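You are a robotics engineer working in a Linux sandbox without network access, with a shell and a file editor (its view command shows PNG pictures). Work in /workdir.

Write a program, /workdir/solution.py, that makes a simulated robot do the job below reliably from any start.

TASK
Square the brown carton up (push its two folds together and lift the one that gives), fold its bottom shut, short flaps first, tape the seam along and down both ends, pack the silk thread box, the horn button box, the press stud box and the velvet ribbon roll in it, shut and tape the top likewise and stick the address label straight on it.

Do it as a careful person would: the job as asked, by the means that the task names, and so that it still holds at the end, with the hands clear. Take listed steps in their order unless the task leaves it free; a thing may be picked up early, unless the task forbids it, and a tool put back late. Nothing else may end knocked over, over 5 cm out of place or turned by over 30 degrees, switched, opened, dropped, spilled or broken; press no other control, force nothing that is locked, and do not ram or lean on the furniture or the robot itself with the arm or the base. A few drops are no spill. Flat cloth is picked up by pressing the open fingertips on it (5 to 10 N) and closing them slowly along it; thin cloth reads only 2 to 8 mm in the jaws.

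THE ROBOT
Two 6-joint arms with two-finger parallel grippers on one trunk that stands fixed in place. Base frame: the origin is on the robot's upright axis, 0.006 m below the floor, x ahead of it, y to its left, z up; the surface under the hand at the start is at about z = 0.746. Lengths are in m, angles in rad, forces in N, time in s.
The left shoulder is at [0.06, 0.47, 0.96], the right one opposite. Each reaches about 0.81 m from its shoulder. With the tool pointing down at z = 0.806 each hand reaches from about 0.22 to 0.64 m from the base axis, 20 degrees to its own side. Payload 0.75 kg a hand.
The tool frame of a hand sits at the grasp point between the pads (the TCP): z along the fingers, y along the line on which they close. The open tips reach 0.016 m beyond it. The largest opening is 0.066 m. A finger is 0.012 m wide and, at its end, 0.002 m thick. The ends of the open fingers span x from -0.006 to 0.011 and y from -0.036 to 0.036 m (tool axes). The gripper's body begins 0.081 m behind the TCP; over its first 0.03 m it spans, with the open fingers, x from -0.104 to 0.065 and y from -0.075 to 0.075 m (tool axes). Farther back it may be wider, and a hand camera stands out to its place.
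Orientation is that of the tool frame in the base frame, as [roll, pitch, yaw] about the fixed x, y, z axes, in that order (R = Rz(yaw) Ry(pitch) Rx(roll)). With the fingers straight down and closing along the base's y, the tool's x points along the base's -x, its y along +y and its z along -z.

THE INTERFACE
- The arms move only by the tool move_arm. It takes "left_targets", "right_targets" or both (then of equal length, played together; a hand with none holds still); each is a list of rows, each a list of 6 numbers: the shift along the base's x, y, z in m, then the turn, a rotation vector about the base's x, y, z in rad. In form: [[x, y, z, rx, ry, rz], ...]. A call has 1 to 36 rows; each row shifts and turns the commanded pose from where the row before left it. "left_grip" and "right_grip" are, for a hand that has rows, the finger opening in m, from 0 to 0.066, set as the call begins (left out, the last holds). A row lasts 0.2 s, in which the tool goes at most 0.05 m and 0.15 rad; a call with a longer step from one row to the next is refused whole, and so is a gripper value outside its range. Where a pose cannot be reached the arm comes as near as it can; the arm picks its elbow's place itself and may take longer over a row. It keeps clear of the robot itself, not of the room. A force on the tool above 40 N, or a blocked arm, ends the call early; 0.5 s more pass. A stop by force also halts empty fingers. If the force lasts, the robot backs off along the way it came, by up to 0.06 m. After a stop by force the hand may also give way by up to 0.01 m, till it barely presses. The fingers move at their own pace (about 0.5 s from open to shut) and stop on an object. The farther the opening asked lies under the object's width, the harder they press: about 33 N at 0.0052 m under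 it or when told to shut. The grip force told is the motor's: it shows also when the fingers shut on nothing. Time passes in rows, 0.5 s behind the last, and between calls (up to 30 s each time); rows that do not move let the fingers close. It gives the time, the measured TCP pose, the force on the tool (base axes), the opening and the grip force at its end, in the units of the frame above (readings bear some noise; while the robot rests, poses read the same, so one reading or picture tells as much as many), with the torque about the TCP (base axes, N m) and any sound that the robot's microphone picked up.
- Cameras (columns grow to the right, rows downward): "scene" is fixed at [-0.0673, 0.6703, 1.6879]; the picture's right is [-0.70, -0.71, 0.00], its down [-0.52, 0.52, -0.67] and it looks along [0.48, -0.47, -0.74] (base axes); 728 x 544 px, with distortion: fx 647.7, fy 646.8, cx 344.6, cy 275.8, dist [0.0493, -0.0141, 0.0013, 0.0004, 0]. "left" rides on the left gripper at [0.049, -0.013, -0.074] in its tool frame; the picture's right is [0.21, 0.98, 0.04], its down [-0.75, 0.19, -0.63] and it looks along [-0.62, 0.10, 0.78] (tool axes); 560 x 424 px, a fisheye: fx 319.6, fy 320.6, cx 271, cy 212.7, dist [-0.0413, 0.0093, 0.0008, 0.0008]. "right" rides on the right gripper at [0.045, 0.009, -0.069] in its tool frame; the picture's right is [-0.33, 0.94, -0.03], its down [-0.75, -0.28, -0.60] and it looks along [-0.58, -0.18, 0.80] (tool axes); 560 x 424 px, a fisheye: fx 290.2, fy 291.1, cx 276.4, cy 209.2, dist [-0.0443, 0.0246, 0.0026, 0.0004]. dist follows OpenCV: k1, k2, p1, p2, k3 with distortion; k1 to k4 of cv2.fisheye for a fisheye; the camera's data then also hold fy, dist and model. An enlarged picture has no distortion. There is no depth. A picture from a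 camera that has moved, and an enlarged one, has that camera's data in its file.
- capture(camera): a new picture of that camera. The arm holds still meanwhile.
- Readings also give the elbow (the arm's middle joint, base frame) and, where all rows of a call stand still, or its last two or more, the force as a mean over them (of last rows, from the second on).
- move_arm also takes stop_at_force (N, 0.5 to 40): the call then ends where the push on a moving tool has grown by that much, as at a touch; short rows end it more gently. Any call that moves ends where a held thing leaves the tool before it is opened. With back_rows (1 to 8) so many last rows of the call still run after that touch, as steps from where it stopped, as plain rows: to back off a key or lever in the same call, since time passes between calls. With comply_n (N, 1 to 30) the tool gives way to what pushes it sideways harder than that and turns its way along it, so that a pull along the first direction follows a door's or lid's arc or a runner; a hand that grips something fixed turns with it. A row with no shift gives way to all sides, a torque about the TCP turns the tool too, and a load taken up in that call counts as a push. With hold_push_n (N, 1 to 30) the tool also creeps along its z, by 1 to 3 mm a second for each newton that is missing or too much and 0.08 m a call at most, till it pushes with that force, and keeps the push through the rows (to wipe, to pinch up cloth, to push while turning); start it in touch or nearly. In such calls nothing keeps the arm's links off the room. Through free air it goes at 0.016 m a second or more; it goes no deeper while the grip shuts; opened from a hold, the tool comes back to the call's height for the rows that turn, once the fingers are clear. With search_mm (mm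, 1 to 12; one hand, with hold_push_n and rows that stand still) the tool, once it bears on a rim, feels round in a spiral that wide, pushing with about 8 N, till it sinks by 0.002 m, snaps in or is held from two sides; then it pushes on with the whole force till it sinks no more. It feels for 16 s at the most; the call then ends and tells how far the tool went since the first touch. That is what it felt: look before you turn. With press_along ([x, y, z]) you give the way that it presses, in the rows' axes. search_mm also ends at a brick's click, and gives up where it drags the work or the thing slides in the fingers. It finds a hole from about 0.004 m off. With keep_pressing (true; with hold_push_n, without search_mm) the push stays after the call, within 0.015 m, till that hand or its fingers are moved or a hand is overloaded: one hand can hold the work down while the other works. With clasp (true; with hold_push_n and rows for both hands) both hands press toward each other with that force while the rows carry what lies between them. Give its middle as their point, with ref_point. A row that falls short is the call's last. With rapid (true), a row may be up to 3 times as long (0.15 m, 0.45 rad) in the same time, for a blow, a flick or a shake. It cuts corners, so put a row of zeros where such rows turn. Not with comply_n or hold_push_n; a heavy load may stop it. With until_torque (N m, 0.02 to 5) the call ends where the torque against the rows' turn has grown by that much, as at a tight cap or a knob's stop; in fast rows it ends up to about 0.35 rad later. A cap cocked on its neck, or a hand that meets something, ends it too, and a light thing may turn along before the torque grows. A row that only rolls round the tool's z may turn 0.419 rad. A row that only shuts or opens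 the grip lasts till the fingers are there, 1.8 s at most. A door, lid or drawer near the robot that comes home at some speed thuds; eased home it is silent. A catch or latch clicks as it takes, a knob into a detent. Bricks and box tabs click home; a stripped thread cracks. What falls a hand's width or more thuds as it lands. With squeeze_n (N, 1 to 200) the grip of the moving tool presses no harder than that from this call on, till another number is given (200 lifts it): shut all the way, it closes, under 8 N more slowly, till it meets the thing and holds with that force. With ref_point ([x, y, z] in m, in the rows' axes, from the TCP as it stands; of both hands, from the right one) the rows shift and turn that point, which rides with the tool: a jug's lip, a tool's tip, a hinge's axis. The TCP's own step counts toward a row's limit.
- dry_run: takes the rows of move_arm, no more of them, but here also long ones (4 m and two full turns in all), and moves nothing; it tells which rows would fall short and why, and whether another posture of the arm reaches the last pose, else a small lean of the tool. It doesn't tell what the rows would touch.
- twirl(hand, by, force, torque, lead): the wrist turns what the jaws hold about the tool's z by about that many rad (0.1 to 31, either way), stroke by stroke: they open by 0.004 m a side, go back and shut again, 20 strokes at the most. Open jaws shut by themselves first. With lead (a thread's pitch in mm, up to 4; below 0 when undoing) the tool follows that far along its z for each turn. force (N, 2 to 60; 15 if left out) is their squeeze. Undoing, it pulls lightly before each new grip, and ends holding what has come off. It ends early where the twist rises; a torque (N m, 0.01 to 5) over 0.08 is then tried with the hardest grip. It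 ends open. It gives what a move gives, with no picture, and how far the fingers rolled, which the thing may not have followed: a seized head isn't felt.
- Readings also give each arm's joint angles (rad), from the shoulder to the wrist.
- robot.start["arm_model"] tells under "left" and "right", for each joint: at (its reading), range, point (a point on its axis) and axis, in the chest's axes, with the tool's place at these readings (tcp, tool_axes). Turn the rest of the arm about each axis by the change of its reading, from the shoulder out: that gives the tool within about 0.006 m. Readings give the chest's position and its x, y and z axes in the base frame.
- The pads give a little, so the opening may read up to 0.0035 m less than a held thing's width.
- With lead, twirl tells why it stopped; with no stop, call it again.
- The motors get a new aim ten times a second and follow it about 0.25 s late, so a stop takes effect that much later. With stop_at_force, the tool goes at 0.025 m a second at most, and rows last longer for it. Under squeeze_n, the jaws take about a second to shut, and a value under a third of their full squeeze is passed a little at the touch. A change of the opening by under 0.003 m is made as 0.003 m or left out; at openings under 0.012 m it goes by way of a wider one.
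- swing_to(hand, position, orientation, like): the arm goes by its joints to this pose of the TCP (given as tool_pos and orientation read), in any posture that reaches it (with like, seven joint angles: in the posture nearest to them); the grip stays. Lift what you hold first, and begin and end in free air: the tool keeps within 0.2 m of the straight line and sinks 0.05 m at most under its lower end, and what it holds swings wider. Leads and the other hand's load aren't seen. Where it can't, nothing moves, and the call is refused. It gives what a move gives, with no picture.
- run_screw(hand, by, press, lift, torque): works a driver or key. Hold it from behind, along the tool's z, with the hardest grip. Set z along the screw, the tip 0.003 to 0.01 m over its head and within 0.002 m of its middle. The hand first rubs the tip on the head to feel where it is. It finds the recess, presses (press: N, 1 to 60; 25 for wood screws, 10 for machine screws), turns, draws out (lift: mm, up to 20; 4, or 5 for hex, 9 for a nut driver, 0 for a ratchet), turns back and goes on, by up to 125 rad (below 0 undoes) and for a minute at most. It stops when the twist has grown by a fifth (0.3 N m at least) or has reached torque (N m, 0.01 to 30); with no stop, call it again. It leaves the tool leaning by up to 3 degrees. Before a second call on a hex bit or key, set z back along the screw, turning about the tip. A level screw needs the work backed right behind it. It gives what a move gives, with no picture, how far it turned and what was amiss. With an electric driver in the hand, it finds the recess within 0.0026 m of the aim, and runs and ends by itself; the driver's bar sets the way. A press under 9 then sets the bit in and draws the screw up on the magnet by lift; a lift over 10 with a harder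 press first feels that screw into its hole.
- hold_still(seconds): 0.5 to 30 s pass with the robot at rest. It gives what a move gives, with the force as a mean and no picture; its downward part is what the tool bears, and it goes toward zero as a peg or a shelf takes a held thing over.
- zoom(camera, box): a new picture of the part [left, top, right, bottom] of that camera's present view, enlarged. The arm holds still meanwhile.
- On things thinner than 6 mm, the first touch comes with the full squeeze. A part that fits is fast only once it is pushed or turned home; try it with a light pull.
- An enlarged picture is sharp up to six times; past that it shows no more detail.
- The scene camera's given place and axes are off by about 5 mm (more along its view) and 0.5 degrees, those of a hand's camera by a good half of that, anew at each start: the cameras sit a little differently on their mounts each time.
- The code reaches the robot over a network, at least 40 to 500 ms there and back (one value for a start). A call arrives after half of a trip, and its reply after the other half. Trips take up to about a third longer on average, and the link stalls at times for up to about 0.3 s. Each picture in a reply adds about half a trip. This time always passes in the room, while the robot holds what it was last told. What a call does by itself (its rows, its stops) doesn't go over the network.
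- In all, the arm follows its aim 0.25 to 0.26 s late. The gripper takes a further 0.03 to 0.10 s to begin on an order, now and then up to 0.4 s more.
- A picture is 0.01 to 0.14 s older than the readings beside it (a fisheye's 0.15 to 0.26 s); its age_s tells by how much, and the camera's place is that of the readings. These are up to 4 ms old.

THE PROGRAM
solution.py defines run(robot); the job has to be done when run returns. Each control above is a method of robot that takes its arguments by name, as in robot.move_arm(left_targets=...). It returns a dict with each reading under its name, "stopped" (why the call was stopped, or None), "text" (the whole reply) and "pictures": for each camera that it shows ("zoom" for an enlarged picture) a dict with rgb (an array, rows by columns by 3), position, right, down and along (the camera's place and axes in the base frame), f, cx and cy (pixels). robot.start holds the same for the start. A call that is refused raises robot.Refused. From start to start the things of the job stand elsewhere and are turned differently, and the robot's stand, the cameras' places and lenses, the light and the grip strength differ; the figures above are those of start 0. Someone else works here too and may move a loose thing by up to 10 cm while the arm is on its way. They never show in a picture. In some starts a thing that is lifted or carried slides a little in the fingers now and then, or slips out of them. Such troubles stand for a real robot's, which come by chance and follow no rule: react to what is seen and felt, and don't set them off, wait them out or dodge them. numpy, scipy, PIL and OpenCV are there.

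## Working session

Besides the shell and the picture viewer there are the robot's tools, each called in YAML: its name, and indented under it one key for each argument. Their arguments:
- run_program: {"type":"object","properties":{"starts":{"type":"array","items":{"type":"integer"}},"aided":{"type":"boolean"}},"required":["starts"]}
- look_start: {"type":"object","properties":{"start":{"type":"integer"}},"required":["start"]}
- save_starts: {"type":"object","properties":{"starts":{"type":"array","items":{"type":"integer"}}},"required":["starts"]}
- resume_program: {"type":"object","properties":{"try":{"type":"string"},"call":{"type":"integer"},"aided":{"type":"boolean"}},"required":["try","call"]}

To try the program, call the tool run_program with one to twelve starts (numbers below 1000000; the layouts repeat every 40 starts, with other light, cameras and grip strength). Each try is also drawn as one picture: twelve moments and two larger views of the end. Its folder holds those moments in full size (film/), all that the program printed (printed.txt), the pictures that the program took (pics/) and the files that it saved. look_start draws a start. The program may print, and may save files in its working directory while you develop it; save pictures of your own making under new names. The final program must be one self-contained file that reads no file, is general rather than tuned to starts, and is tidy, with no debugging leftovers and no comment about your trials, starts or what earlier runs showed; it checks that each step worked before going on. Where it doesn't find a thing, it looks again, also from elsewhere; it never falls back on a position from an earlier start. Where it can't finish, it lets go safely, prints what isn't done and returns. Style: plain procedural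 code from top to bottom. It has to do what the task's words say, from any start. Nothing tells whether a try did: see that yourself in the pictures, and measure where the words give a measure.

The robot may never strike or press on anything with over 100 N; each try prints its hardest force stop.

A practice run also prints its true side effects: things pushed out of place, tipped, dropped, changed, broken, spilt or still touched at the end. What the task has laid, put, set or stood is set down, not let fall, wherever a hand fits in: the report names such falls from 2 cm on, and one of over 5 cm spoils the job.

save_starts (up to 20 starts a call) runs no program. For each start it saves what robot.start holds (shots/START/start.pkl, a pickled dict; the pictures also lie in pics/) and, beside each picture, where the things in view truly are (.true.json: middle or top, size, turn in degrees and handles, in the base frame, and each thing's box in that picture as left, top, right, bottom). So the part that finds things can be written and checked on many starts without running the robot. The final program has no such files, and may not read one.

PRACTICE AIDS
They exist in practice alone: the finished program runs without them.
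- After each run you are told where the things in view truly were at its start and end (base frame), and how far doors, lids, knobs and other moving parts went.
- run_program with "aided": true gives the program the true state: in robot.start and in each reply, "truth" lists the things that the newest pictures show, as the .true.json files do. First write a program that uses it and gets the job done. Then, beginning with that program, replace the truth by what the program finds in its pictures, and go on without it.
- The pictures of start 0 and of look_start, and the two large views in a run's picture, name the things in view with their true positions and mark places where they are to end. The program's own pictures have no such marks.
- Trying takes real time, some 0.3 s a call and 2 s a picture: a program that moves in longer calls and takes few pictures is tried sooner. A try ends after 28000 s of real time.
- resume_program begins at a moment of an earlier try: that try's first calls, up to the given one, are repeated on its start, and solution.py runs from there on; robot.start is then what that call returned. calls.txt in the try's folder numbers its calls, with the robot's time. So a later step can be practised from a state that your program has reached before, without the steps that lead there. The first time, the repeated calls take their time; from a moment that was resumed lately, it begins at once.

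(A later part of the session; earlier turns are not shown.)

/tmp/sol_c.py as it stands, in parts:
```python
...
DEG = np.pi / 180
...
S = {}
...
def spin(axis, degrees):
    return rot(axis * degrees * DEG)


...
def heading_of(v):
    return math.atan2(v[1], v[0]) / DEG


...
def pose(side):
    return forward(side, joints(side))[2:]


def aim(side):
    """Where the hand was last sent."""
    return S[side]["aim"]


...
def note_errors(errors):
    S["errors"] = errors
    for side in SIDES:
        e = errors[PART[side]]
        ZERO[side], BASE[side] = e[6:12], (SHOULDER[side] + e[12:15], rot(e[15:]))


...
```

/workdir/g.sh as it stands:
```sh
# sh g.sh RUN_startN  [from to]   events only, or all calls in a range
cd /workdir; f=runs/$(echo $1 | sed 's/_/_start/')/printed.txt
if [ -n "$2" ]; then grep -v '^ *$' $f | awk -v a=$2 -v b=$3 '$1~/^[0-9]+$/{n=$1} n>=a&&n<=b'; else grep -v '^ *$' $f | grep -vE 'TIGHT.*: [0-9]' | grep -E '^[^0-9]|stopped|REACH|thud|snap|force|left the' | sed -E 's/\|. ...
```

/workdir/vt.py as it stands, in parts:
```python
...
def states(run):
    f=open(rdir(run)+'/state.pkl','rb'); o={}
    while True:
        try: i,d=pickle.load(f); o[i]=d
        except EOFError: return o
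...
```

View /workdir/runs/097_start0/v280_carton.jpg

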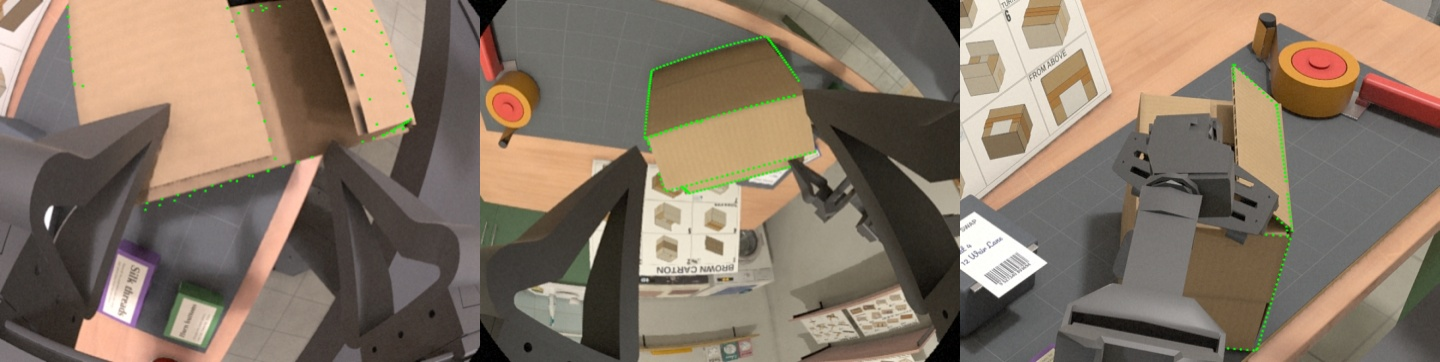

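```bash
cd /workdir && cat > /tmp/a.py <<'EOF'
exec(open('/workdir/vt.py').read())
def tcarton():
    c={k:np.array(S['T'][('brown carton '+k).strip()]['centre']) for k in('','back wall','left wall','right wall')}
    t=S['T']['brown carton']; k=spin(Z,t['yaw']+90); o=np.array(t['centre'])
    sg=1 if o[2]>0.86 else -1
    return o+sg*k[:,0]*0.0765,k
for run in ['094_start12','094_start13','096_start12','096_start13','096_start0','097_start12','097_start13','097_start3','097_start0']:
    st=states(run); last=-9
    for i,d in st.items():
        r=d['reply']
        if 'carton' in d and r['left_grip_width']>0.06 and r['left_contact_force'][2]>12:
            if i-last>1:
                for j in (i-1,i,i+2):
                    S.update(st[j]); note_errors(S['errors']); c,k=tcarton(); p,m=pose('left'); a,am=aim('left')
                    f=sorted([((p+s*m[:,1]*0.034-c)@k*1000-[0,0,52]).round().astype(int).tolist() for s in(1,-1)])
                    if j==i-1: print(run,i,'aim',((a-S['carton'][0])@S['carton'][1]*1000)[:2].round(),'tilt %.0f turn %.0f camx %.1f'%(math.acos(-am[2,2])/DEG,heading_of(am[:,2]@S['carton'][1])+90,am[2,0]),'err',((S['carton'][0]-c)@k*1000)[:2].round(),round(heading_of(S['carton'][1][:,0]@k)),end=' ')
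                    print(f,end=' ')
                print()
            last=i
EOF
python3 /tmp/a.py | sed 's/, /,/g; s/ \+/ /g'
```

```text
094_start12 236 aim [ 0. 80.] tilt 55 turn -24 camx -0.8 err [-1. 2.] -2 [[-27,94,5],[34,65,6]] [[-31,88,5],[30,60,5]] [[-30,88,5],[32,60,5]] 
094_start12 279 aim [ 0. 80.] tilt 55 turn -24 camx -0.8 err [-3. -0.] -1 [[-32,92,5],[30,63,6]] [[-37,86,5],[25,58,5]] [[-32,86,6],[30,58,6]] 
094_start12 322 aim [ 0. 80.] tilt 55 turn -24 camx -0.8 err [-2. -1.] -1 [[-30,91,5],[32,63,5]] [[-33,85,4],[29,57,4]] [[-30,85,5],[33,57,5]] 
094_start12 365 aim [ 0. 80.] tilt 55 turn -24 camx -0.8 err [-4. 1.] 0 [[-34,93,6],[27,65,6]] [[-37,87,5],[25,60,5]] [[-32,86,5],[30,59,5]] 
094_start13 259 aim [ 0. 80.] tilt 55 turn -24 camx -0.8 err [ 1. -1.] -1 [[-25,92,4],[36,63,5]] [[-30,85,3],[32,58,3]] [[-27,84,5],[35,56,5]] 
096_start12 242 aim [ 0. 80.] tilt 55 turn -24 camx -0.8 err [-3. 2.] -1 [[-31,94,5],[31,65,7]] [[-34,88,5],[28,60,5]] [[-32,88,5],[30,60,5]] 
096_start12 591 aim [ 0. 90.] tilt 45 turn 0 camx 0.7 err [-5. 3.] -2 [[-35,92,3],[33,89,3]] [[-40,83,2],[27,79,2]] [[-40,83,3],[27,78,2]] 
096_start12 642 aim [ 0. 90.] tilt 55 turn -24 camx 0.8 err [-6. -1.] 0 [[-39,101,3],[24,74,4]] [[-43,93,2],[19,66,2]] [[-43,93,2],[19,66,2]] 
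096_start12 699 aim [ 0. 90.] tilt 55 turn -24 camx 0.8 err [-7. -1.] 0 [[-40,102,2],[23,74,3]] [[-44,94,2],[18,66,2]] [[-44,94,3],[18,66,3]] 
096_start12 749 aim [32. 90.] tilt 55 turn -24 camx 0.8 err [-4. 0.] 1 [[-4,104,77],[58,78,77]] [[-33,101,2],[29,74,3]] [[-42,95,2],[20,67,2]] 
096_start13 263 aim [ 0. 80.] tilt 55 turn -24 camx -0.8 err [1. 4.] -1 [[-30,96,4],[31,67,4]] [[-34,90,4],[28,61,4]] [[-31,89,5],[31,61,4]] 
096_start13 613 aim [ 0. 90.] tilt 35 turn -12 camx -0.6 err [-2. 1.] -2 [[-26,94,3],[39,77,5]] [[-28,91,4],[38,74,4]] [[-26,93,3],[39,75,2]] 
096_start0 320 aim [ 0. 80.] tilt 55 turn -24 camx -0.8 err [-7. 5.] -1 [[-36,97,5],[26,69,7]] [[-36,88,5],[26,62,5]] [[-33,89,5],[29,62,5]] 
097_start12 238 aim [ 0. 90.] tilt 35 turn -24 camx 0.6 err [-4. 6.] -1 [[-29,106,8],[33,78,8]] [[-29,109,0],[32,78,2]] [[-27,110,0],[33,79,2]] 
097_start12 274 aim [ 0. 80.] tilt 55 turn -24 camx -0.8 err [-4. 1.] -1 [[-31,94,6],[31,65,6]] [[-34,97,5],[27,68,5]] [[-29,97,5],[32,68,5]] 
097_start12 345 aim [ 0. 90.] tilt 55 turn 0 camx 0.8 err [-3. -0.] -1 [[-38,91,3],[30,89,3]] [[-38,92,3],[30,91,3]] [[-33,91,2],[35,90,2]] 
097_start12 674 aim [ 0. 80.] tilt 35 turn -24 camx 0.6 err [-8. 2.] -2 [[-31,95,5],[30,65,5]] [[-31,96,1],[31,67,2]] [[-31,97,1],[31,67,2]] 
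097_start13 256 aim [ 0. 90.] tilt 55 turn -12 camx -0.8 err [1. 1.] -1 [[-29,97,8],[37,81,9]] [[-30,101,0],[36,84,3]] [[-17,102,2],[48,84,5]] 
097_start13 342 aim [ 0. 80.] tilt 55 turn -12 camx -0.8 err [ 2. -4.] 0 [[-30,83,4],[37,69,5]] [[-30,84,5],[36,70,5]] [[-24,84,4],[43,70,4]] 
097_start13 642 aim [ 0. 80.] tilt 55 turn -24 camx -0.8 err [-1. 1.] -1 [[-23,90,9],[39,63,10]] [[-32,95,6],[30,67,5]] [[-32,95,6],[30,67,5]] 
097_start3 246 aim [ 0. 90.] tilt 45 turn -12 camx 0.7 err [-6. 7.] -2 [[-30,102,11],[36,86,12]] [[-33,107,-2],[32,89,1]] [[-33,108,-3],[32,89,0]] 
097_start3 315 aim [ 0. 80.] tilt 35 turn 0 camx -0.6 err [-3. 7.] 0 [[-37,86,3],[31,86,3]] [[-37,87,1],[31,87,1]] [[-37,87,1],[31,87,1]] 
097_start3 341 aim [ 0. 80.] tilt 35 turn 0 camx -0.6 err [-3. 8.] 1 [[-40,87,4],[28,88,4]] [[-40,87,1],[28,88,1]] [[-40,87,1],[28,88,1]] 
097_start3 362 aim [ 0. 80.] tilt 35 turn 0 camx -0.6 err [-3. 6.] -1 [[-36,85,3],[32,85,3]] [[-38,86,1],[30,86,1]] [[-38,86,1],[30,86,1]] 
097_start0 274 aim [ 0. 90.] tilt 35 turn -24 camx 0.6 err [-4. 2.] -1 [[-28,104,9],[34,76,10]] [[-28,107,-1],[32,77,2]] [[-28,108,-1],[33,77,1]] 
```

```bash
cd /workdir && for r in 12 13; do echo == $r; G='STAGE|Trouble|stopped|REACH|thud|snap|tape|DRAG|TOW|SLIDE|ASIDE|label|roller|END|HAND' C=130 sh g.sh 097_$r | tr '\n' ';' | sed 's/STAGE/\n/g'; done
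```

```text
== 12

 survey at 0;
 things at 93; label q0.67/108 [1,-3,1] ;
 square at 119; ASIDE velve;
 stand at 161;
 brace at 176;
 seal1 at 190;Trouble: the flaps don't lie flat; DRAG gun [15,-30,0] 16;Trouble: the tape gun can't be seen in the hand; roller q0.47/136 [0,0,0] [0,-1,1] slip [-1,0,0] ;400 R[510 -281 1170] e[0 -1 -8] F[-9 -2 -10] g22.0 heard: snap ; tape - - - 58 57 53 55 56 56 54 54 53 52 51 51 46 45 ; tape 19 18 20 59 57 54 58 57 57 55 55 53 52 50 49 48 47 ;
 turn at 423;
 open at 446;
 silk at 481;Trouble: stopped in row 7 (right hand): the held thing left the tool; the commanded pose is now the measured one;497 R[314 73 850] e[0 0 0] F[4 10 1] g17.3 stopped in row 7 (right hand): the held thing left the tool; the commanded pose is now ;
 horn at 522;
 press at 557;
 velvet at 591;
 seal2 at 629; roller q0.46/128 [1,0,0] [-1,-2,0] slip [0,1,0] ;718 R[251 38 919] e[-8 5 0] 2d F[-4 7 -1] g22.0 heard: rip, snap, rip ;723 R[493 -279 1095] e[-4 2 -9] F[-7 -1 -8] g22.0 heard: snap ; tape - - - 53 50 49 58 53 53 53 52 52 51 50 50 42 42 ; tape 37 34 30 52 49 51 59 55 55 54 52 50 49 48 47 46 47 ;
 tidy at 747; DRAG gun [-12,24,0] -28;
 peel at 768; label q0.63/144 [1,-3,1] ;
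 label at 786;
 end at 806;END 806 1733;== 13

 survey at 0;
 things at 91; label q0.58/108 [-2,-3,0] ;
 square at 117; ASIDE silk ; ASIDE velve; SLIDE [-125,63,0] 16;
 stand at 180;
 brace at 195;
 seal1 at 210; roller q0.43/126 [0,-1,0] [2,-2,1] slip [0,1,0] ;292 R[315 -187 1117] e[3 -4 11] 3d F[-1 -7 7] g21.8 heard: snap ;Trouble: the tape doesn't take; roller q0.46/132 [4,0,0] [-4,-2,0] slip [0,2,-1] ;392 R[479 -358 1168] e[0 -1 -7] F[-7 0 -10] g22.0 heard: snap ; tape - - - 64 64 62 62 62 60 62 60 59 58 57 57 45 45 ; tape 40 37 37 64 65 63 62 59 59 58 58 57 54 55 57 47 45 ;
 turn at 417;
 open at 442;
 silk at 482;
 horn at 516;
 press at 536;
 velvet at 556;
 seal2 at 595; roller q0.43/132 [4,0,-1] [-4,-3,0] slip [0,1,-1] ;684 R[253 -38 917] e[-5 5 0] 2d F[-4 6 0] g22.0 heard: rip, snap, rip ;689 R[478 -370 1093] e[0 -1 -9] F[-6 0 -8] g22.2 heard: snap ; tape - - - 46 47 47 59 60 61 60 59 58 58 57 57 42 41 ; tape 46 42 30 47 47 47 60 56 56 55 54 52 52 52 53 54 41 ;
 tidy at 714;
 peel at 719; SLIDE [-31,-7,0] 3; label q0.60/161 [-1,-2,1] ;
 label at 745;Trouble: a hand fell short;748 L[408 -220 1037] e[0 0 0] F[2 -6 -8] REACH left hand out of reach, approached as far as the arm can: row 2 (row 2: the arm can;Trouble: a hand fell short;756 L[372 -235 1160] e[0 0 0] F[-1 -17 -1] REACH left hand out of reach, approached as far as the arm can: row 2 (row 2: joint 4 a;
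 end at 780;END 780 1791;
```

```bash
cd /workdir && cat src/4_sight.py
```

```text
# ---------------------------------------------------------------- cameras
# S["errors"] has, for each camera, its shift and turn on its mount; for a hand's camera there follow
# its arm's joint offsets and the shift and turn of that arm's base.

PART = {"left": slice(0, 18), "right": slice(18, 36), "scene": slice(36, 42)}
ARM_SPREAD = np.array([3, 3, 3, 4, 4, 4, 15, 7, 7, 35, 30, 30, 3, 2, 2, 5, 6, 1]) / 1000
ERROR_SPREAD = np.r_[ARM_SPREAD, ARM_SPREAD, [0.007] * 3, [0.009] * 3]
STRAY = np.repeat([0.0007, 0.002], 3)


def note_errors(errors):
    S["errors"] = errors
    for side in SIDES:
        e = errors[PART[side]]
        ZERO[side], BASE[side] = e[6:12], (SHOULDER[side] + e[12:15], rot(e[15:]))


def placed(camera, errors):
    """A camera with the place and axes that follow from these errors."""
    name, (p, m), (o, b) = camera["name"], camera["mount"], (np.zeros(3), np.eye(3))
    e = errors[PART[name]]
    if name in SIDES:
        o, b = chain(camera["joints"] + e[6:12], SHOULDER[name] + e[12:15], rot(e[15:]))[2:]
    return dict(camera, position=o + b @ (p + e[:3]), axes=b @ rot(e[3:6]) @ m)


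def prepared(name, picture):
    """A picture with its camera's true place, its slopes of brightness, and what the robot hides in it."""
    p, m = np.array(picture["position"]), np.column_stack([picture[axis] for axis in ("right", "down", "along")])
    camera = dict(picture, name=name, mount=(p, m), robot=STAND + [upper_arm(side, joints(side)) for side in SIDES])
    free = np.ones(picture["rgb"].shape[:2], np.float32)
    for side in SIDES:
        if side != name:
            camera["robot"] += arm_blocks(side, joints(side), width(side))
            continue
        o, b = as_read(side, joints(side))
        camera.update(mount=((p - o) @ b, b.T @ m), joints=joints(side) - ZERO[side])
        for finger in np.split(fingers(width(side)), 2):
            cv2.fillConvexPoly(free, cv2.convexHull(project(dict(camera, axes=m), o + finger @ b.T).astype(np.int32)), 0)
    camera["free"] = cv2.erode(free, np.ones((13, 13)), borderValue=0)
    camera["shade"] = np.log(cv2.GaussianBlur(np.float32(picture["rgb"]), (0, 0), 1.0) + 15)
    camera["slopes"] = [cv2.Sobel(camera["shade"], -1, *order) / 8 * camera["free"][..., None] for order in ((1, 0), (0, 1))]
    return placed(camera, S["errors"])


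def look(*names, at=None, span=0.2):
    """New pictures of these cameras, and an enlarged one of the scene round a point if it is in view."""
    wait(0.5)
    cameras = [prepared(name, S["robot"].capture(camera=name)["pictures"][name]) for name in names]
    if at is not None:
        scene = S["scene"]
        size, middle = np.array(scene["free"].shape[::-1]), project(scene, at)
        half = size / size[1] * min(size[1] / 2, span * scene["f"] / np.linalg.norm(at - scene["position"]))
        if np.all(middle > 0) and np.all(middle < size):
            middle = np.clip(middle, half, size - half)
            box = np.r_[middle - half, middle + half].astype(int).tolist()
            cameras.append(prepared("scene", S["robot"].zoom(camera="scene", box=box)["pictures"]["zoom"]))
    return cameras


def project(camera, points):
    x, y, z = np.moveaxis((points - camera["position"]) @ camera["axes"], -1, 0)
    k = camera.get("dist")
    if camera.get("model") == "fisheye":
        r = np.hypot(x, y) + 1e-12
        t = np.minimum(np.arctan2(r, z), 1.5)
        s = t * (1 + k[0] * t ** 2 + k[1] * t ** 4 + k[2] * t ** 6 + k[3] * t ** 8) / r
        x, y = x * s, y * s
    else:
        x, y = x / np.maximum(z, 1e-3), y / np.maximum(z, 1e-3)
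        if k is not None:
            r = np.minimum(x * x + y * y, 1.2)
            s = 1 + k[0] * r + k[1] * r ** 2 + k[4] * r ** 3
            x, y = x * s + 2 * k[2] * x * y + k[3] * (r + 2 * x * x), y * s + k[2] * (r + 2 * y * y) + 2 * k[3] * x * y
    return np.stack([camera["cx"] + camera["f"] * x, camera["cy"] + camera.get("fy", camera["f"]) * y], -1)


def sample(image, pixels):
    return cv2.remap(image, pixels.astype(np.float32), None, cv2.INTER_LINEAR)


# ---------------------------------------------------------------- fitting edges to pictures
# Edges are an array of short strokes, each a pair of points.

def strokes(*chains):
    """Edges along chains of corners, which are given in mm."""
    found = []
    for corners in map(np.array, chains):
        for a, b in zip(corners, corners[1:]):
            n = max(1, round(np.linalg.norm(b - a) / 7))
            found.append((a + np.outer((np.arange(n) + 0.5) / n, b - a))[:, None] + np.outer([0, 1], unit(b - a)))
    return np.vstack(found) / 1000


def hidden(eye, points, blocks):
    """Which points lie behind blocks."""
    if not blocks:
        return np.zeros(len(points), bool)
    c, m, half = (np.array(v) for v in zip(*blocks))
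    start, ray = (eye - c[:, None]) @ m, (points - eye) @ m + 1e-12
    ends = (-half[:, None] - start) / ray, (half[:, None] - start) / ray
    enter, leave = np.minimum(*ends).max(-1), np.maximum(*ends).min(-1)
    return ((enter < leave) & (leave > 0) & (enter < 1 - 0.007 / np.linalg.norm(points - eye, axis=1))).any(0)


def in_view(camera, points, blocks):
    free = sample(camera["free"], project(camera, points)[None])[0] > 0.9
    return free & ~hidden(camera["position"], points, [*blocks, *camera["robot"]])


def trace(camera, edges):
    """Where strokes lie in a picture, and their normals there."""
    pixels, ahead = project(camera, edges).swapaxes(0, 1)
    return pixels, (ahead - pixels)[:, ::-1] * [-1, 1] / np.linalg.norm(ahead - pixels, axis=1, keepdims=True)


def crossings(camera, pixels, normals, reach, signed):
    """How clearly an edge crosses each normal, from 0 to 1, at each pixel within reach.
    A signed edge must get brighter along the normal."""
    places = pixels[:, None] + normals[:, None] * np.arange(-reach, reach + 1)[:, None]
    gx, gy = (sample(slope, places) for slope in camera["slopes"])
    nx, ny = normals.T[..., None, None]
    across, along = gx * nx + gy * ny, gy * nx - gx * ny
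    steep = across[..., 0] if signed else np.abs(across).max(-1)
    clear = np.maximum(steep - 1.5 * np.abs(along).max(-1), 0) * (steep >= ndimage.maximum_filter1d(steep, 3))
    return clear / (clear + (0.04 if signed else 0.012))


def fit(model, mean, cov, signed=False, rounds=3):
    """Bring edges onto those in the pictures. model(values) lists (camera, edges, hiding blocks) for each picture;
    mean and cov tell what is known of the values. Gives the new mean and cov, and how clearly each stroke was found."""
    root, random, n = np.linalg.cholesky(cov), np.random.default_rng(0), len(mean)
    u, info, found = np.zeros(n), np.eye(n), np.zeros(1)
    for scope, thin in ((1, 3), (0.3, 1), (0.1, 1))[:rounds]:
        views, *nudged = (model(mean + root @ (u + d)) for d in np.vstack([np.zeros(n), np.eye(n) * 0.01]))
        rows, traced = [], []
        for i, (camera, edges, blocks) in enumerate(views):
            seen = np.flatnonzero(in_view(camera, edges[::thin, 0], blocks)) * thin
            if len(seen):
                pixels, normals = trace(camera, edges[seen])
                rows.append(np.column_stack([((project(v[i][0], v[i][1][seen, 0]) - pixels) * normals).sum(1) * 100 for v in nudged]))
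                traced.append((camera, pixels, normals))
        if not rows:
            break
        slope = np.vstack(rows)
        reach = int(min(90, 8 + 2.5 * scope * np.percentile(np.linalg.norm(slope, axis=1), 90)))
        clear = np.vstack([crossings(*t, reach, signed) for t in traced])
        peaks = np.argsort(-clear)[:, :8]
        clear, peaks = np.take_along_axis(clear, peaks, 1), peaks - reach
        steps, each = np.arange(-reach, reach + 1)[:, None], np.arange(len(slope))
        tries = random.normal(0, scope, (2000, n)) * np.linspace(0, 1.6, 2000)[:, None] ** 0.5

        def look_up(table):
            return table[each, np.clip(np.rint(tries @ slope.T), -reach, reach).astype(int) + reach]

        for blur, keep in ((reach / 10 + 1.5, 40), (reach / 25 + 1.5, 16), (1.2, 8)):
            near = clear[:, None] * np.exp(-0.5 * np.float32((peaks[:, None] - steps) / blur) ** 2)
            pull, weight = np.take_along_axis(peaks, near.argmax(2), 1), near.max(2)
            weight[:, [0, -1]] = 0
            for _ in range(4):
                tries = tries[np.argsort(((tries + u) ** 2).sum(1) - 2 * look_up(weight).sum(1))[:keep]]
                weighted = look_up(weight)[:, None] * slope.T / (2 * blur) ** 2
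                infos = weighted @ slope + np.eye(n)
                tries = np.linalg.solve(infos, weighted @ look_up(pull)[..., None] - u[:, None])[..., 0]
        u, info, found = u + tries[0], infos[0], look_up(weight)[0]
    return mean + root @ u, root @ np.linalg.inv(info) @ root.T, found


def oblong(x, y, z, middle=(0, 0)):
    return [(middle[0] + i * x, middle[1] + j * y, z) for i, j in ((1, 1), (-1, 1), (-1, -1), (1, -1), (1, 1))]


def circle(radius, z, middle=(0, 0)):
    return [(middle[0] + radius * math.cos(a), middle[1] + radius * math.sin(a), z) for a in np.linspace(0, 2 * np.pi, 37)]


def put(edges, o, m):
    return o + edges @ m.T


# These two have the dark board to their left. The flat carton is counted from the middle of its left fold.
BOARD_EDGES = strokes(oblong(*BOARD * 1000, 0), oblong(*BOARD * 1000, -12))
FLAT_EDGES = strokes([(126, -4, 6), (126, -146, 8)], [(126.5, -154, 13), (126.5, -356, 13)], [(0, 1.5, 7), (46, 1.5, 7)],
                     [(54, -2.3, 7.5), (120, -2.3, 7.5)], [(120, -357, 13), (54, -357, 13)], [(46, -361, 12.5), (0, -361, 12.5)],
                     [(120, -147.3, 12.5), (54, -147.3, 12.5)], [(54, -152.6, 13), (120, -152.6, 13)])
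FLAT_EDGES = np.vstack([FLAT_EDGES, FLAT_EDGES[:, ::-1] * [-1, 1, 1]])


def standing(v):
    """A place and level axes from x, y, z and a turn."""
    return np.array(v[:3]), rot(Z * v[3])


def best_fit(model, seeds, cov, signed=False):
    """The best fit from several first guesses."""
    fits = sorted((fit(model, seed, cov, signed, 1) for seed in seeds), key=lambda f: -(f[2] - 0.2).sum())
    return max((fit(model, f[0], cov, signed) for f in fits[:3]), key=lambda f: (f[2] - 0.2).sum())


def match(views):
    """How well edges lie on those in the pictures as they are."""
    total = 0.0
    for camera, edges, blocks in views:
        seen = in_view(camera, edges[:, 0], blocks)
        if seen.any():
            total += (crossings(camera, *trace(camera, edges[seen]), 3, False)[:, 1:-1].max(1) - 0.25).sum()
    return total


# ---------------------------------------------------------------- finding things
# A shape gives a thing's edges and blocks from its x, y, z, turn and further values.
# A hue is a direction in the plane of red against green and blue against green.

EYE, GAZE = np.array([0.045, 0, -0.087]), unit([-0.45, 0, 0.9])
HUES = dict(zip(GOODS, np.array([(0.22, 0.3), (-0.24, -0.33), (-0.12, 0.26), (0.8, -0.15)])))
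CREAM = np.array([0.04, -0.11])
HUB = np.array([0.036, 0.0087, 0])
GUN_EDGES = strokes(circle(54.2, 54.3, HUB * 1000), circle(37.8, 54.3, HUB * 1000), oblong(65, 11, 42.8, (-87, -17.7)))
LABEL_EDGES = strokes(oblong(57, 38, 0))
FLAP_EDGES = [strokes([(0, -y, 4), (0, -y, 75), (0, y, 75), (0, y, 4)]) for y in (104, 74)]
WALL_EDGES = [[strokes([(1, -y, z), (1, y, z), (1, y, -low), (1, -y, -low)]) for y, z, low in walls]
              for walls in (((107, 50.5, 52), (77, 46.5, 50)), ((107, 50.5, 125.5), (77, 46.5, 123)))]


def watch(side, target, far, turn=0, tilts=(20, 10, 30, 0)):
    """Take a free hand to where its camera sees a point from its own side."""
    heading = heading_of(target - SHOULDER[side]) + turn
    poses = ((target - m @ (EYE + GAZE * (far + more)), m) for more in (0, 0.06, -0.06, 0.12) for m in (
        tool(tilt, heading + swing, 0) for swing, tilt in product((0, 20, -20, 40, -40), tilts)))
    travel(side, [choose("look", poses, lambda at: margin(side, [at], 0.066, beside=resting(other(side))))], 0.066)


def rest(*sides):
    """Take hands out of the way, to where they overlook the work place."""
    for side in sides:
        watch(side, S["place"][0] + Z * 0.02, 0.55 if side == "left" else 0.38)


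def chroma(camera, points):
    shade = sample(camera["shade"], project(camera, points))
    return shade[..., ::2] - shade[..., 1:2] - S["cast"][camera["name"]]


def tinted(camera, points, hue):
    tint = chroma(camera, points)
    return tint @ unit(hue) > np.maximum(0.45 * np.linalg.norm(hue), 0.9 * np.linalg.norm(tint, axis=2))


def cream_tops(cameras, hue, around, blocks):
    """The likeliest places, level with a point and round it, of a cream top on something that has a hue."""
    grid = around + np.moveaxis(np.mgrid[-0.3:0.3:0.005, -0.6:0.6:0.005, :1], 0, -1)[:, :, 0]
    cream, tint = np.zeros((2, *grid.shape[:2]))
    for camera in cameras:
        seen = in_view(camera, grid.reshape(-1, 3), blocks).reshape(tint.shape)
        bright = sample(camera["shade"], project(camera, grid))[..., 1] > np.percentile(camera["shade"][..., 1], 99) - 0.5
        cream += seen & bright & (np.linalg.norm(chroma(camera, grid) - CREAM, axis=2) < 0.16)
        tint += seen & ~bright & tinted(camera, grid, hue)
    cream = ndimage.gaussian_filter(cream, 3.5) - ndimage.gaussian_filter(cream, 8)
    votes = cream * np.minimum(ndimage.gaussian_filter(tint, 5), 0.1)
    peaks = (cream == ndimage.maximum_filter(cream, 7)) & (votes > 0.001)
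    return grid[peaks][np.argsort(-votes[peaks])[:4]]


def round_about(mean):
    return [np.r_[mean[:4] + [x, y, 0, turn], mean[4:]] for x, y, turn in
            product(np.arange(-0.09, 0.1, 0.045), np.arange(-0.09, 0.1, 0.045), (-0.25, 0, 0.25))]


def shown(cameras, shape, blocks):
    """The model of a shape in pictures, among other blocks."""
    def model(v):
        edges, own = shape(v)
        return [(camera, edges, [*own, *blocks]) for camera in cameras]
    return model


def looks(what, target, *sides, span=0.2):
    """Pictures of a place: first from where the hands are, then with these free hands taken elsewhere."""
    yield look(*SIDES, at=target, span=span)
    for far, turn in ((0.3, 0), (0.36, 40), (0.42, -40)):
        for side in sides:
            watch(side, target, far + 0.12 * (len(sides) - 1) * (side == "left"), turn)
        yield look(*SIDES, at=target, span=span + 0.1)
    raise Trouble(f"the {what} can't be found")


def locate(what, shape, mean, spread, least, own, *sides, signed=False):
    """Fit a shape where it is thought to be, or else round about; own names its blocks in the room."""
    for cameras in looks(what, shape(mean)[0].mean((0, 1)), *sides):
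        for seeds in ([mean], round_about(mean)):
            v, _, found = best_fit(shown(cameras, shape, blocks_but("leaflet", "board", *own)), seeds, np.diag(spread) ** 2, signed)
            if found.mean() > least and len(found) > 30:
                return v


def table_model(cameras, flat):
    """The board, and the flat carton if asked, as the cameras see them. The values are the errors,
    the board's place and turn, the carton's x, y and turn, and a stray shift and turn of the camera."""
    def model(v):
        edges = [put(BOARD_EDGES, *standing(v[42:46]))] + [put(FLAT_EDGES, *standing(v[[46, 47, 44, 48]]))] * flat
        errors = v[:42] + np.tile(np.r_[v[49:], np.zeros(12)], 3)[:42]
        board = block(*standing(v[42:46]), (-179, -429, -12), (179, 429, 0))
        return [(placed(camera, errors), np.vstack(edges), [board]) for camera in cameras]
    return model


def find_board():
    """First values for the table's model, from a look over the whole table."""
    middle = np.array([0.45, -0.2, 0.752])
    cov = np.diag(np.r_[ERROR_SPREAD, 0.025, 0.025, 0.01, 0.05, 0.02, 0.02, 0.08, STRAY] ** 2)
    watch("left", middle + Y * 0.25, 0.45, tilts=(0, 10))
    watch("right", middle - Y * 0.05, 0.5, -30, (0, 10))
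    for cameras in looks("board with the flat carton", middle, *SIDES, span=1):
        seeds = (np.r_[S["errors"], middle + [x, y, 0], turn, np.zeros(9)] for x, y, turn in
                 product(np.arange(-0.09, 0.1, 0.06), np.arange(-0.3, 0.25, 0.06), np.arange(-0.3, 0.31, 0.12)))
        v = best_fit(table_model(cameras, False), seeds, cov, True)[0]
        o, b = standing(v[42:46])
        seeds = (np.r_[v[:46], seed[[0, 1, 3]], v[49:]] for seed in round_about(np.r_[o + b[:, 1] * 0.18, v[45]]))
        v, _, found = best_fit(table_model(cameras, True), seeds, cov, True)
        if found.mean() > 0.45:
            return np.r_[S["errors"], v[42:]], cov, cameras


def viewing_poses(side):
    """A round of very different postures in which a hand's camera sees the flat carton."""
    o, k = S["flat"]
    random, found = np.random.default_rng(1), []
    for _ in range(3000):
        m = tool(*random.uniform([0, -180, -180], [85, 180, 180]))
        p = o - k[:, 1] * random.uniform(*((0, 0.1) if side == "left" else (0.1, 0.3))) - m @ (EYE + GAZE * random.uniform(0.27, 0.42))
        if len(found) < 60 and (m @ GAZE)[2] < -0.6 and p[2] > o[2] + 0.13 and margin(side, [(p, m)], 0.066, beside=resting(other(side))) > 0.02:
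            found.append(postures(side, [(p, m)])[1][0])
    picked = [S[side]["q"]]
    for _ in range(9):
        picked.append(max(found, key=lambda q: np.linalg.norm((q - picked) * [2, 2, 2, 1, 1, 0.5], axis=1).min()))
    return [forward(side, q)[2:] for q in sorted(picked[1:], key=lambda q: q[5])]


def survey():
    """Find the board, and learn the errors of cameras and arms from many views of it."""
    def note_table():
        note_errors(v[:42])
        o, b = S["board"] = standing(v[42:46])
        S["flat"] = standing(v[[46, 47, 44, 48]])
        S["room"].update(board=[block(o, b, (-200, -600, -100), (600, 600, 0))],
                         leaflet=[block(o + b @ [0.2, 0, -0.012], b @ spin(Y, 30), (0, -280, 0), (100, 340, 300))])

    def learn(cameras):
        new = fit(table_model(cameras, True), np.r_[v[:49], 0 * STRAY], block_diag(cov[:49, :49], np.diag(STRAY ** 2)), True)
        return new[:2] if new[2].mean() > 0.35 else (v, cov)

    note_errors(np.zeros(42))
    S["scene"] = prepared("scene", S["robot"].start["pictures"]["scene"])
    S["room"] = {"board": [block(np.zeros(3), np.eye(3), (200, -900, 600), (900, 600, 850))]}
    v, cov, cameras = find_board()
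    for camera in cameras[1::-1]:
        v, cov = learn([camera])
    note_table()
    o, b = S["board"]
    for side in SIDES[::-1]:
        travel(other(side), [(SHOULDER[other(side)] * [5, 1.2, 1.1], tool(0, 0, 0))])
        for i, at in enumerate(viewing_poses(side)):
            travel(side, [at])
            own, *enlarged = look(side, at=None if i % 3 else o + b[:, 1] * (i - 3) * 0.09, span=0.25)
            v, cov = learn([own])
            cameras += enlarged
    v, cov = learn(cameras[2:])
    note_table()
    S["scene"], *cameras = (placed(camera, v) for camera in (S["scene"], *cameras[:3]))
    bare = put(strokes(oblong(160, 410, 0))[:, 0], *S["board"])
    S["cast"] = dict.fromkeys(PART, 0)
    for camera in cameras:
        S["cast"][camera["name"]] = np.median(chroma(camera, bare[None, in_view(camera, bare, [])])[0], axis=0)


def values(o, m):
    return np.r_[o, heading_of(m[:, 1]) * DEG - np.pi / 2]


def find_flat():
    S["flat"] = standing(locate("flat carton", lambda v: (put(FLAT_EDGES, *standing(v)), []), values(*S["flat"]),
                                [0.015, 0.015, 0.0005, 0.08], 0.45, CARTON, "right", signed=True))
    S["room"]["walls"] = [flat_block(*S["flat"])]


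def find_gun():
    """Find the tape gun's roll, and then which way its handle points."""
    def shape(v):
        return put(GUN_EDGES - HUB, *standing(v)), []

    g, k = S["gun"]
    mean, cov = values(ground(g + k @ HUB), k), np.diag([0.015, 0.015, 0.002, 0.1]) ** 2
    for cameras in looks("tape gun", g + Z * 0.05, "right"):
        model = shown(cameras, shape, blocks_but("leaflet", "board", "gun"))
        for seeds in ([mean], round_about(mean)):
            v = best_fit(model, seeds, cov)[0]
            v, _, found = best_fit(model, [np.r_[ground(v[:3]), v[3] + turn] for turn in np.arange(0, 6.1, 0.3)], cov)
            if found.mean() > 0.58 and len(found) > 60:
                hub, k = standing(v)
                return note_lying_gun(ground(hub) - k @ HUB, k)


def find_roller():
    """See how the tape gun sits in the jaws."""
    held, S["held"]["right"] = S["held"]["right"], []
    model = shown(look("right", at=pose("right")[0] - Z * 0.07), lambda v: (put(put(GUN_EDGES, *gun_in_jaws(v)), *pose("right")), []), [])
    S["held"]["right"] = held
    v, _, found = best_fit(model, [np.r_[0, 0, 0, Y * swivel * DEG] for swivel in range(-18, 19, 6)],
                           np.diag([0.003, 0.001, 0.003, 0.02, 0.06, 0.02]) ** 2)
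    if found.mean() < 0.35:
        raise Trouble("the tape gun can't be seen in the hand")
    note_gun(*gun_in_jaws(v))


def find_label():
    S["label"] = standing(locate("address label", lambda v: (put(LABEL_EDGES[:, ::-1], *standing(v)), []), values(*S["label"]),
                                 [0.015, 0.015, 0.001, 0.08], 0.45, ["label", "feeder"], "left", signed=True))
    S["room"].update(feeder=[block(*S["label"], (-38, -60, -75), (85, 60, 1))], label=[block(*S["label"], (-58, -38, -3), (57, 38, 2))])


def find_good(name, side):
    """Find one of the goods by its cream top, fit its outline, and make sure by the colour of its sides."""
    half = np.array(GOODS[name]) / 2
    x, y, z = half * [1, 1, 2]
    if "roll" in name:
        edges, waist = strokes(circle(x, z), circle(x, 0)), strokes(circle(x, z / 2))
        cores = [(Z * z / 2, spin(Z, a), half * [0.72, 0.72, 1]) for a in (0, 30, 60)]
    else:
        edges = strokes(oblong(x, y, z), oblong(0.9 * x, 0.73 * y, z), oblong(x, y, 0), *zip(oblong(x, y, 0)[1:], oblong(x, y, z)[1:]))
        waist, cores = strokes(oblong(x, y, z / 2)), [(Z * z / 2, np.eye(3), half)]

    def shape(v):
        return put(edges * v[4], *standing(v)), moved([(c * v[4] / 1000, k, h * v[4] / 1000) for c, k, h in cores], *standing(v))

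    def has_hue(v):
        points = put(waist[:, 0] * v[4], *standing(v))
        seen = np.concatenate([tinted(camera, points[None], HUES[name])[0, in_view(camera, points, blocks + shape(v)[1])] for camera in cameras])
        return seen.sum() > 1 + 0.2 * len(seen)

    last = [c for c, _, _ in S["room"].pop(name, [])]
    around = ground(last[0] if last else S["label"][0] - X * 0.08) + Z * z / 1000
    blocks = blocks_but("leaflet", "board")
    cov = np.diag([0.01, 0.01, 0.002, 0.001 if "roll" in name else 0.15, 0.04]) ** 2
    for cameras in looks(name, around, side):
        for spot in [*cream_tops(cameras, HUES[name], around, blocks), *last]:
            seeds = [np.r_[ground(spot), turn, 1] for turn in np.arange(0, 3, 9 if "roll" in name else 0.4)]
            v, _, found = best_fit(shown(cameras, shape, blocks), seeds, cov)
            if found.mean() > 0.57 and len(found) > 30 and has_hue(v):
                o, k = standing(v)
                S["room"][name] = [(o + Z * z * v[4] / 2000, k, half * v[4] / 1000)]
                return


def find_goods():
    """Find those of the goods whose places aren't known."""
    for name in GOODS:
        if name not in S["room"] and name not in S["packed"]:
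            find_good(name, "left")


def tube_shape(c, k, shear, flaps, bottom_open):
    """Edges and thin blocks of the carton with its upper flaps at these angles."""
    edges, blocks = [], []
    for i, angle in enumerate(flaps):
        o, m = wall_frame(c, k, i, shear)
        hinge, axes = o + m[:, 2] * HINGE[i % 2], m @ spin(Y, -angle)
        wide, high = 1000 * HALF[1 - i % 2], 1000 * HINGE[i % 2]
        edges += [put(FLAP_EDGES[i % 2], hinge, axes), put(WALL_EDGES[bottom_open][i % 2], o, m)]
        blocks += [block(hinge, axes, (-0.2, 4 - wide, 1), (0.2, wide - 4, 73)),
                   block(o, m, (-0.2, -wide, -high - 73 * bottom_open), (0.2, wide, high))]
    return np.vstack(edges), blocks


def find_lying():
    """Find the opened carton as it lies on its lower long wall."""
    o, k = S["flat"]

    def lying(v):
        c, m = standing(v)
        return c + m @ spin(X, -v[4]) @ Z * HALF[0], m @ spin(Y, -90), v[4]

    def shape(v):
        return tube_shape(*lying(v), v[5:], True)

    seeds = [np.r_[values(o + k @ [0, y - HALF[1], CARD / 2], k), shear, 0, 0, 0, 0]
             for y, shear in product(np.arange(-0.08, 0.09, 0.04), range(-15, 61, 15))]
    for cameras in looks("opened carton", lying(seeds[0])[0] + k[:, 1] * 0.08, *SIDES):
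        v, _, found = best_fit(shown(cameras, shape, blocks_but("leaflet", "board", *CARTON)), seeds,
                               np.diag([0.02, 0.02, 0.0005, 0.12, 8, 4, 4, 4, 4]) ** 2)
        if found.mean() > 0.35:
            return lying(v)


def find_carton(*free):
    """Find the standing carton and the angles of its upper flaps."""
    c, k = S["carton"]
    bottom_open = bool(c[2] - S["board"][0][2] > 0.09)
    spread = np.array([0.015, 0.015, 0.0005, 0.1, 6 if bottom_open else 1, 10, 10, 10, 10])
    mean = np.r_[values(c, k), S["shear"], S["flaps"]]
    for cameras in looks("carton", c + Z * 0.02, *free):
        model = shown(cameras, lambda v: tube_shape(*standing(v), v[4], v[5:], bottom_open), blocks_but("leaflet", "board", *CARTON))
        for seeds in ([mean], round_about(mean)):
            v = best_fit(model, seeds, np.diag(spread) ** 2)[0]
            for i in range(5, 9):
                v[i] = max([v[i], *range(-78, 112, 3)], key=lambda angle: match(model(np.r_[v[:i], angle, v[i + 1:]])) - 0.05 * abs(angle - mean[i]))
            v, _, found = fit(model, v, np.diag(spread / 3) ** 2)
            if found.mean() > 0.35:
                return note_carton(np.r_[v[:2], c[2]], standing(v)[1], v[5:], v[4])


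def gun_in_jaws(v):
    """The gun's place and axes in the hand, once it has shifted and turned about the pads."""
    axes = rot(v[3:]) @ GUN_GRASP.T
    return v[:3] - TIP - axes @ (HANDLE - GUN_GRASP @ TIP), axes


def note_gun(g, axes):
    S["roller"], S["room"]["gun"] = (g + axes @ ROLLER, axes), []
    S["load"]["right"], S["held"]["right"] = "gun", gun_blocks(g, axes)


def seen_tape(cameras):
    """How much more orange than the card beside it the seam is, from 35 mm down one end to as far down the other."""
    c, k = S["carton"]
    end = HALF[1] + CARD / 2
    stops = [(sign * end, LID - down, sign * Y) for sign, down in product((-1, 1), (0.013, 0.024, 0.035))]
    stops += [(y, LID, Z) for y in np.linspace(-0.095, 0.095, 11)]
    found = []
    for y, z, normal in stops:
        points = c + np.array([(x, y, z) for x in (-0.01, -0.005, 0.005, 0.01, -0.055, -0.045, 0.045, 0.055)]) @ k.T
        tints = [chroma(camera, points[None])[0] @ [0.5, -0.85] for camera in cameras
                 if unit(camera["position"] - points[0]) @ k @ normal > 0.25 and in_view(camera, points, blocks_but("leaflet", "board", *CARTON)).all()]
        found.append(max((tint[:4].mean() - tint[4:].mean() for tint in tints), default=np.nan))
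    return np.array(found)
```

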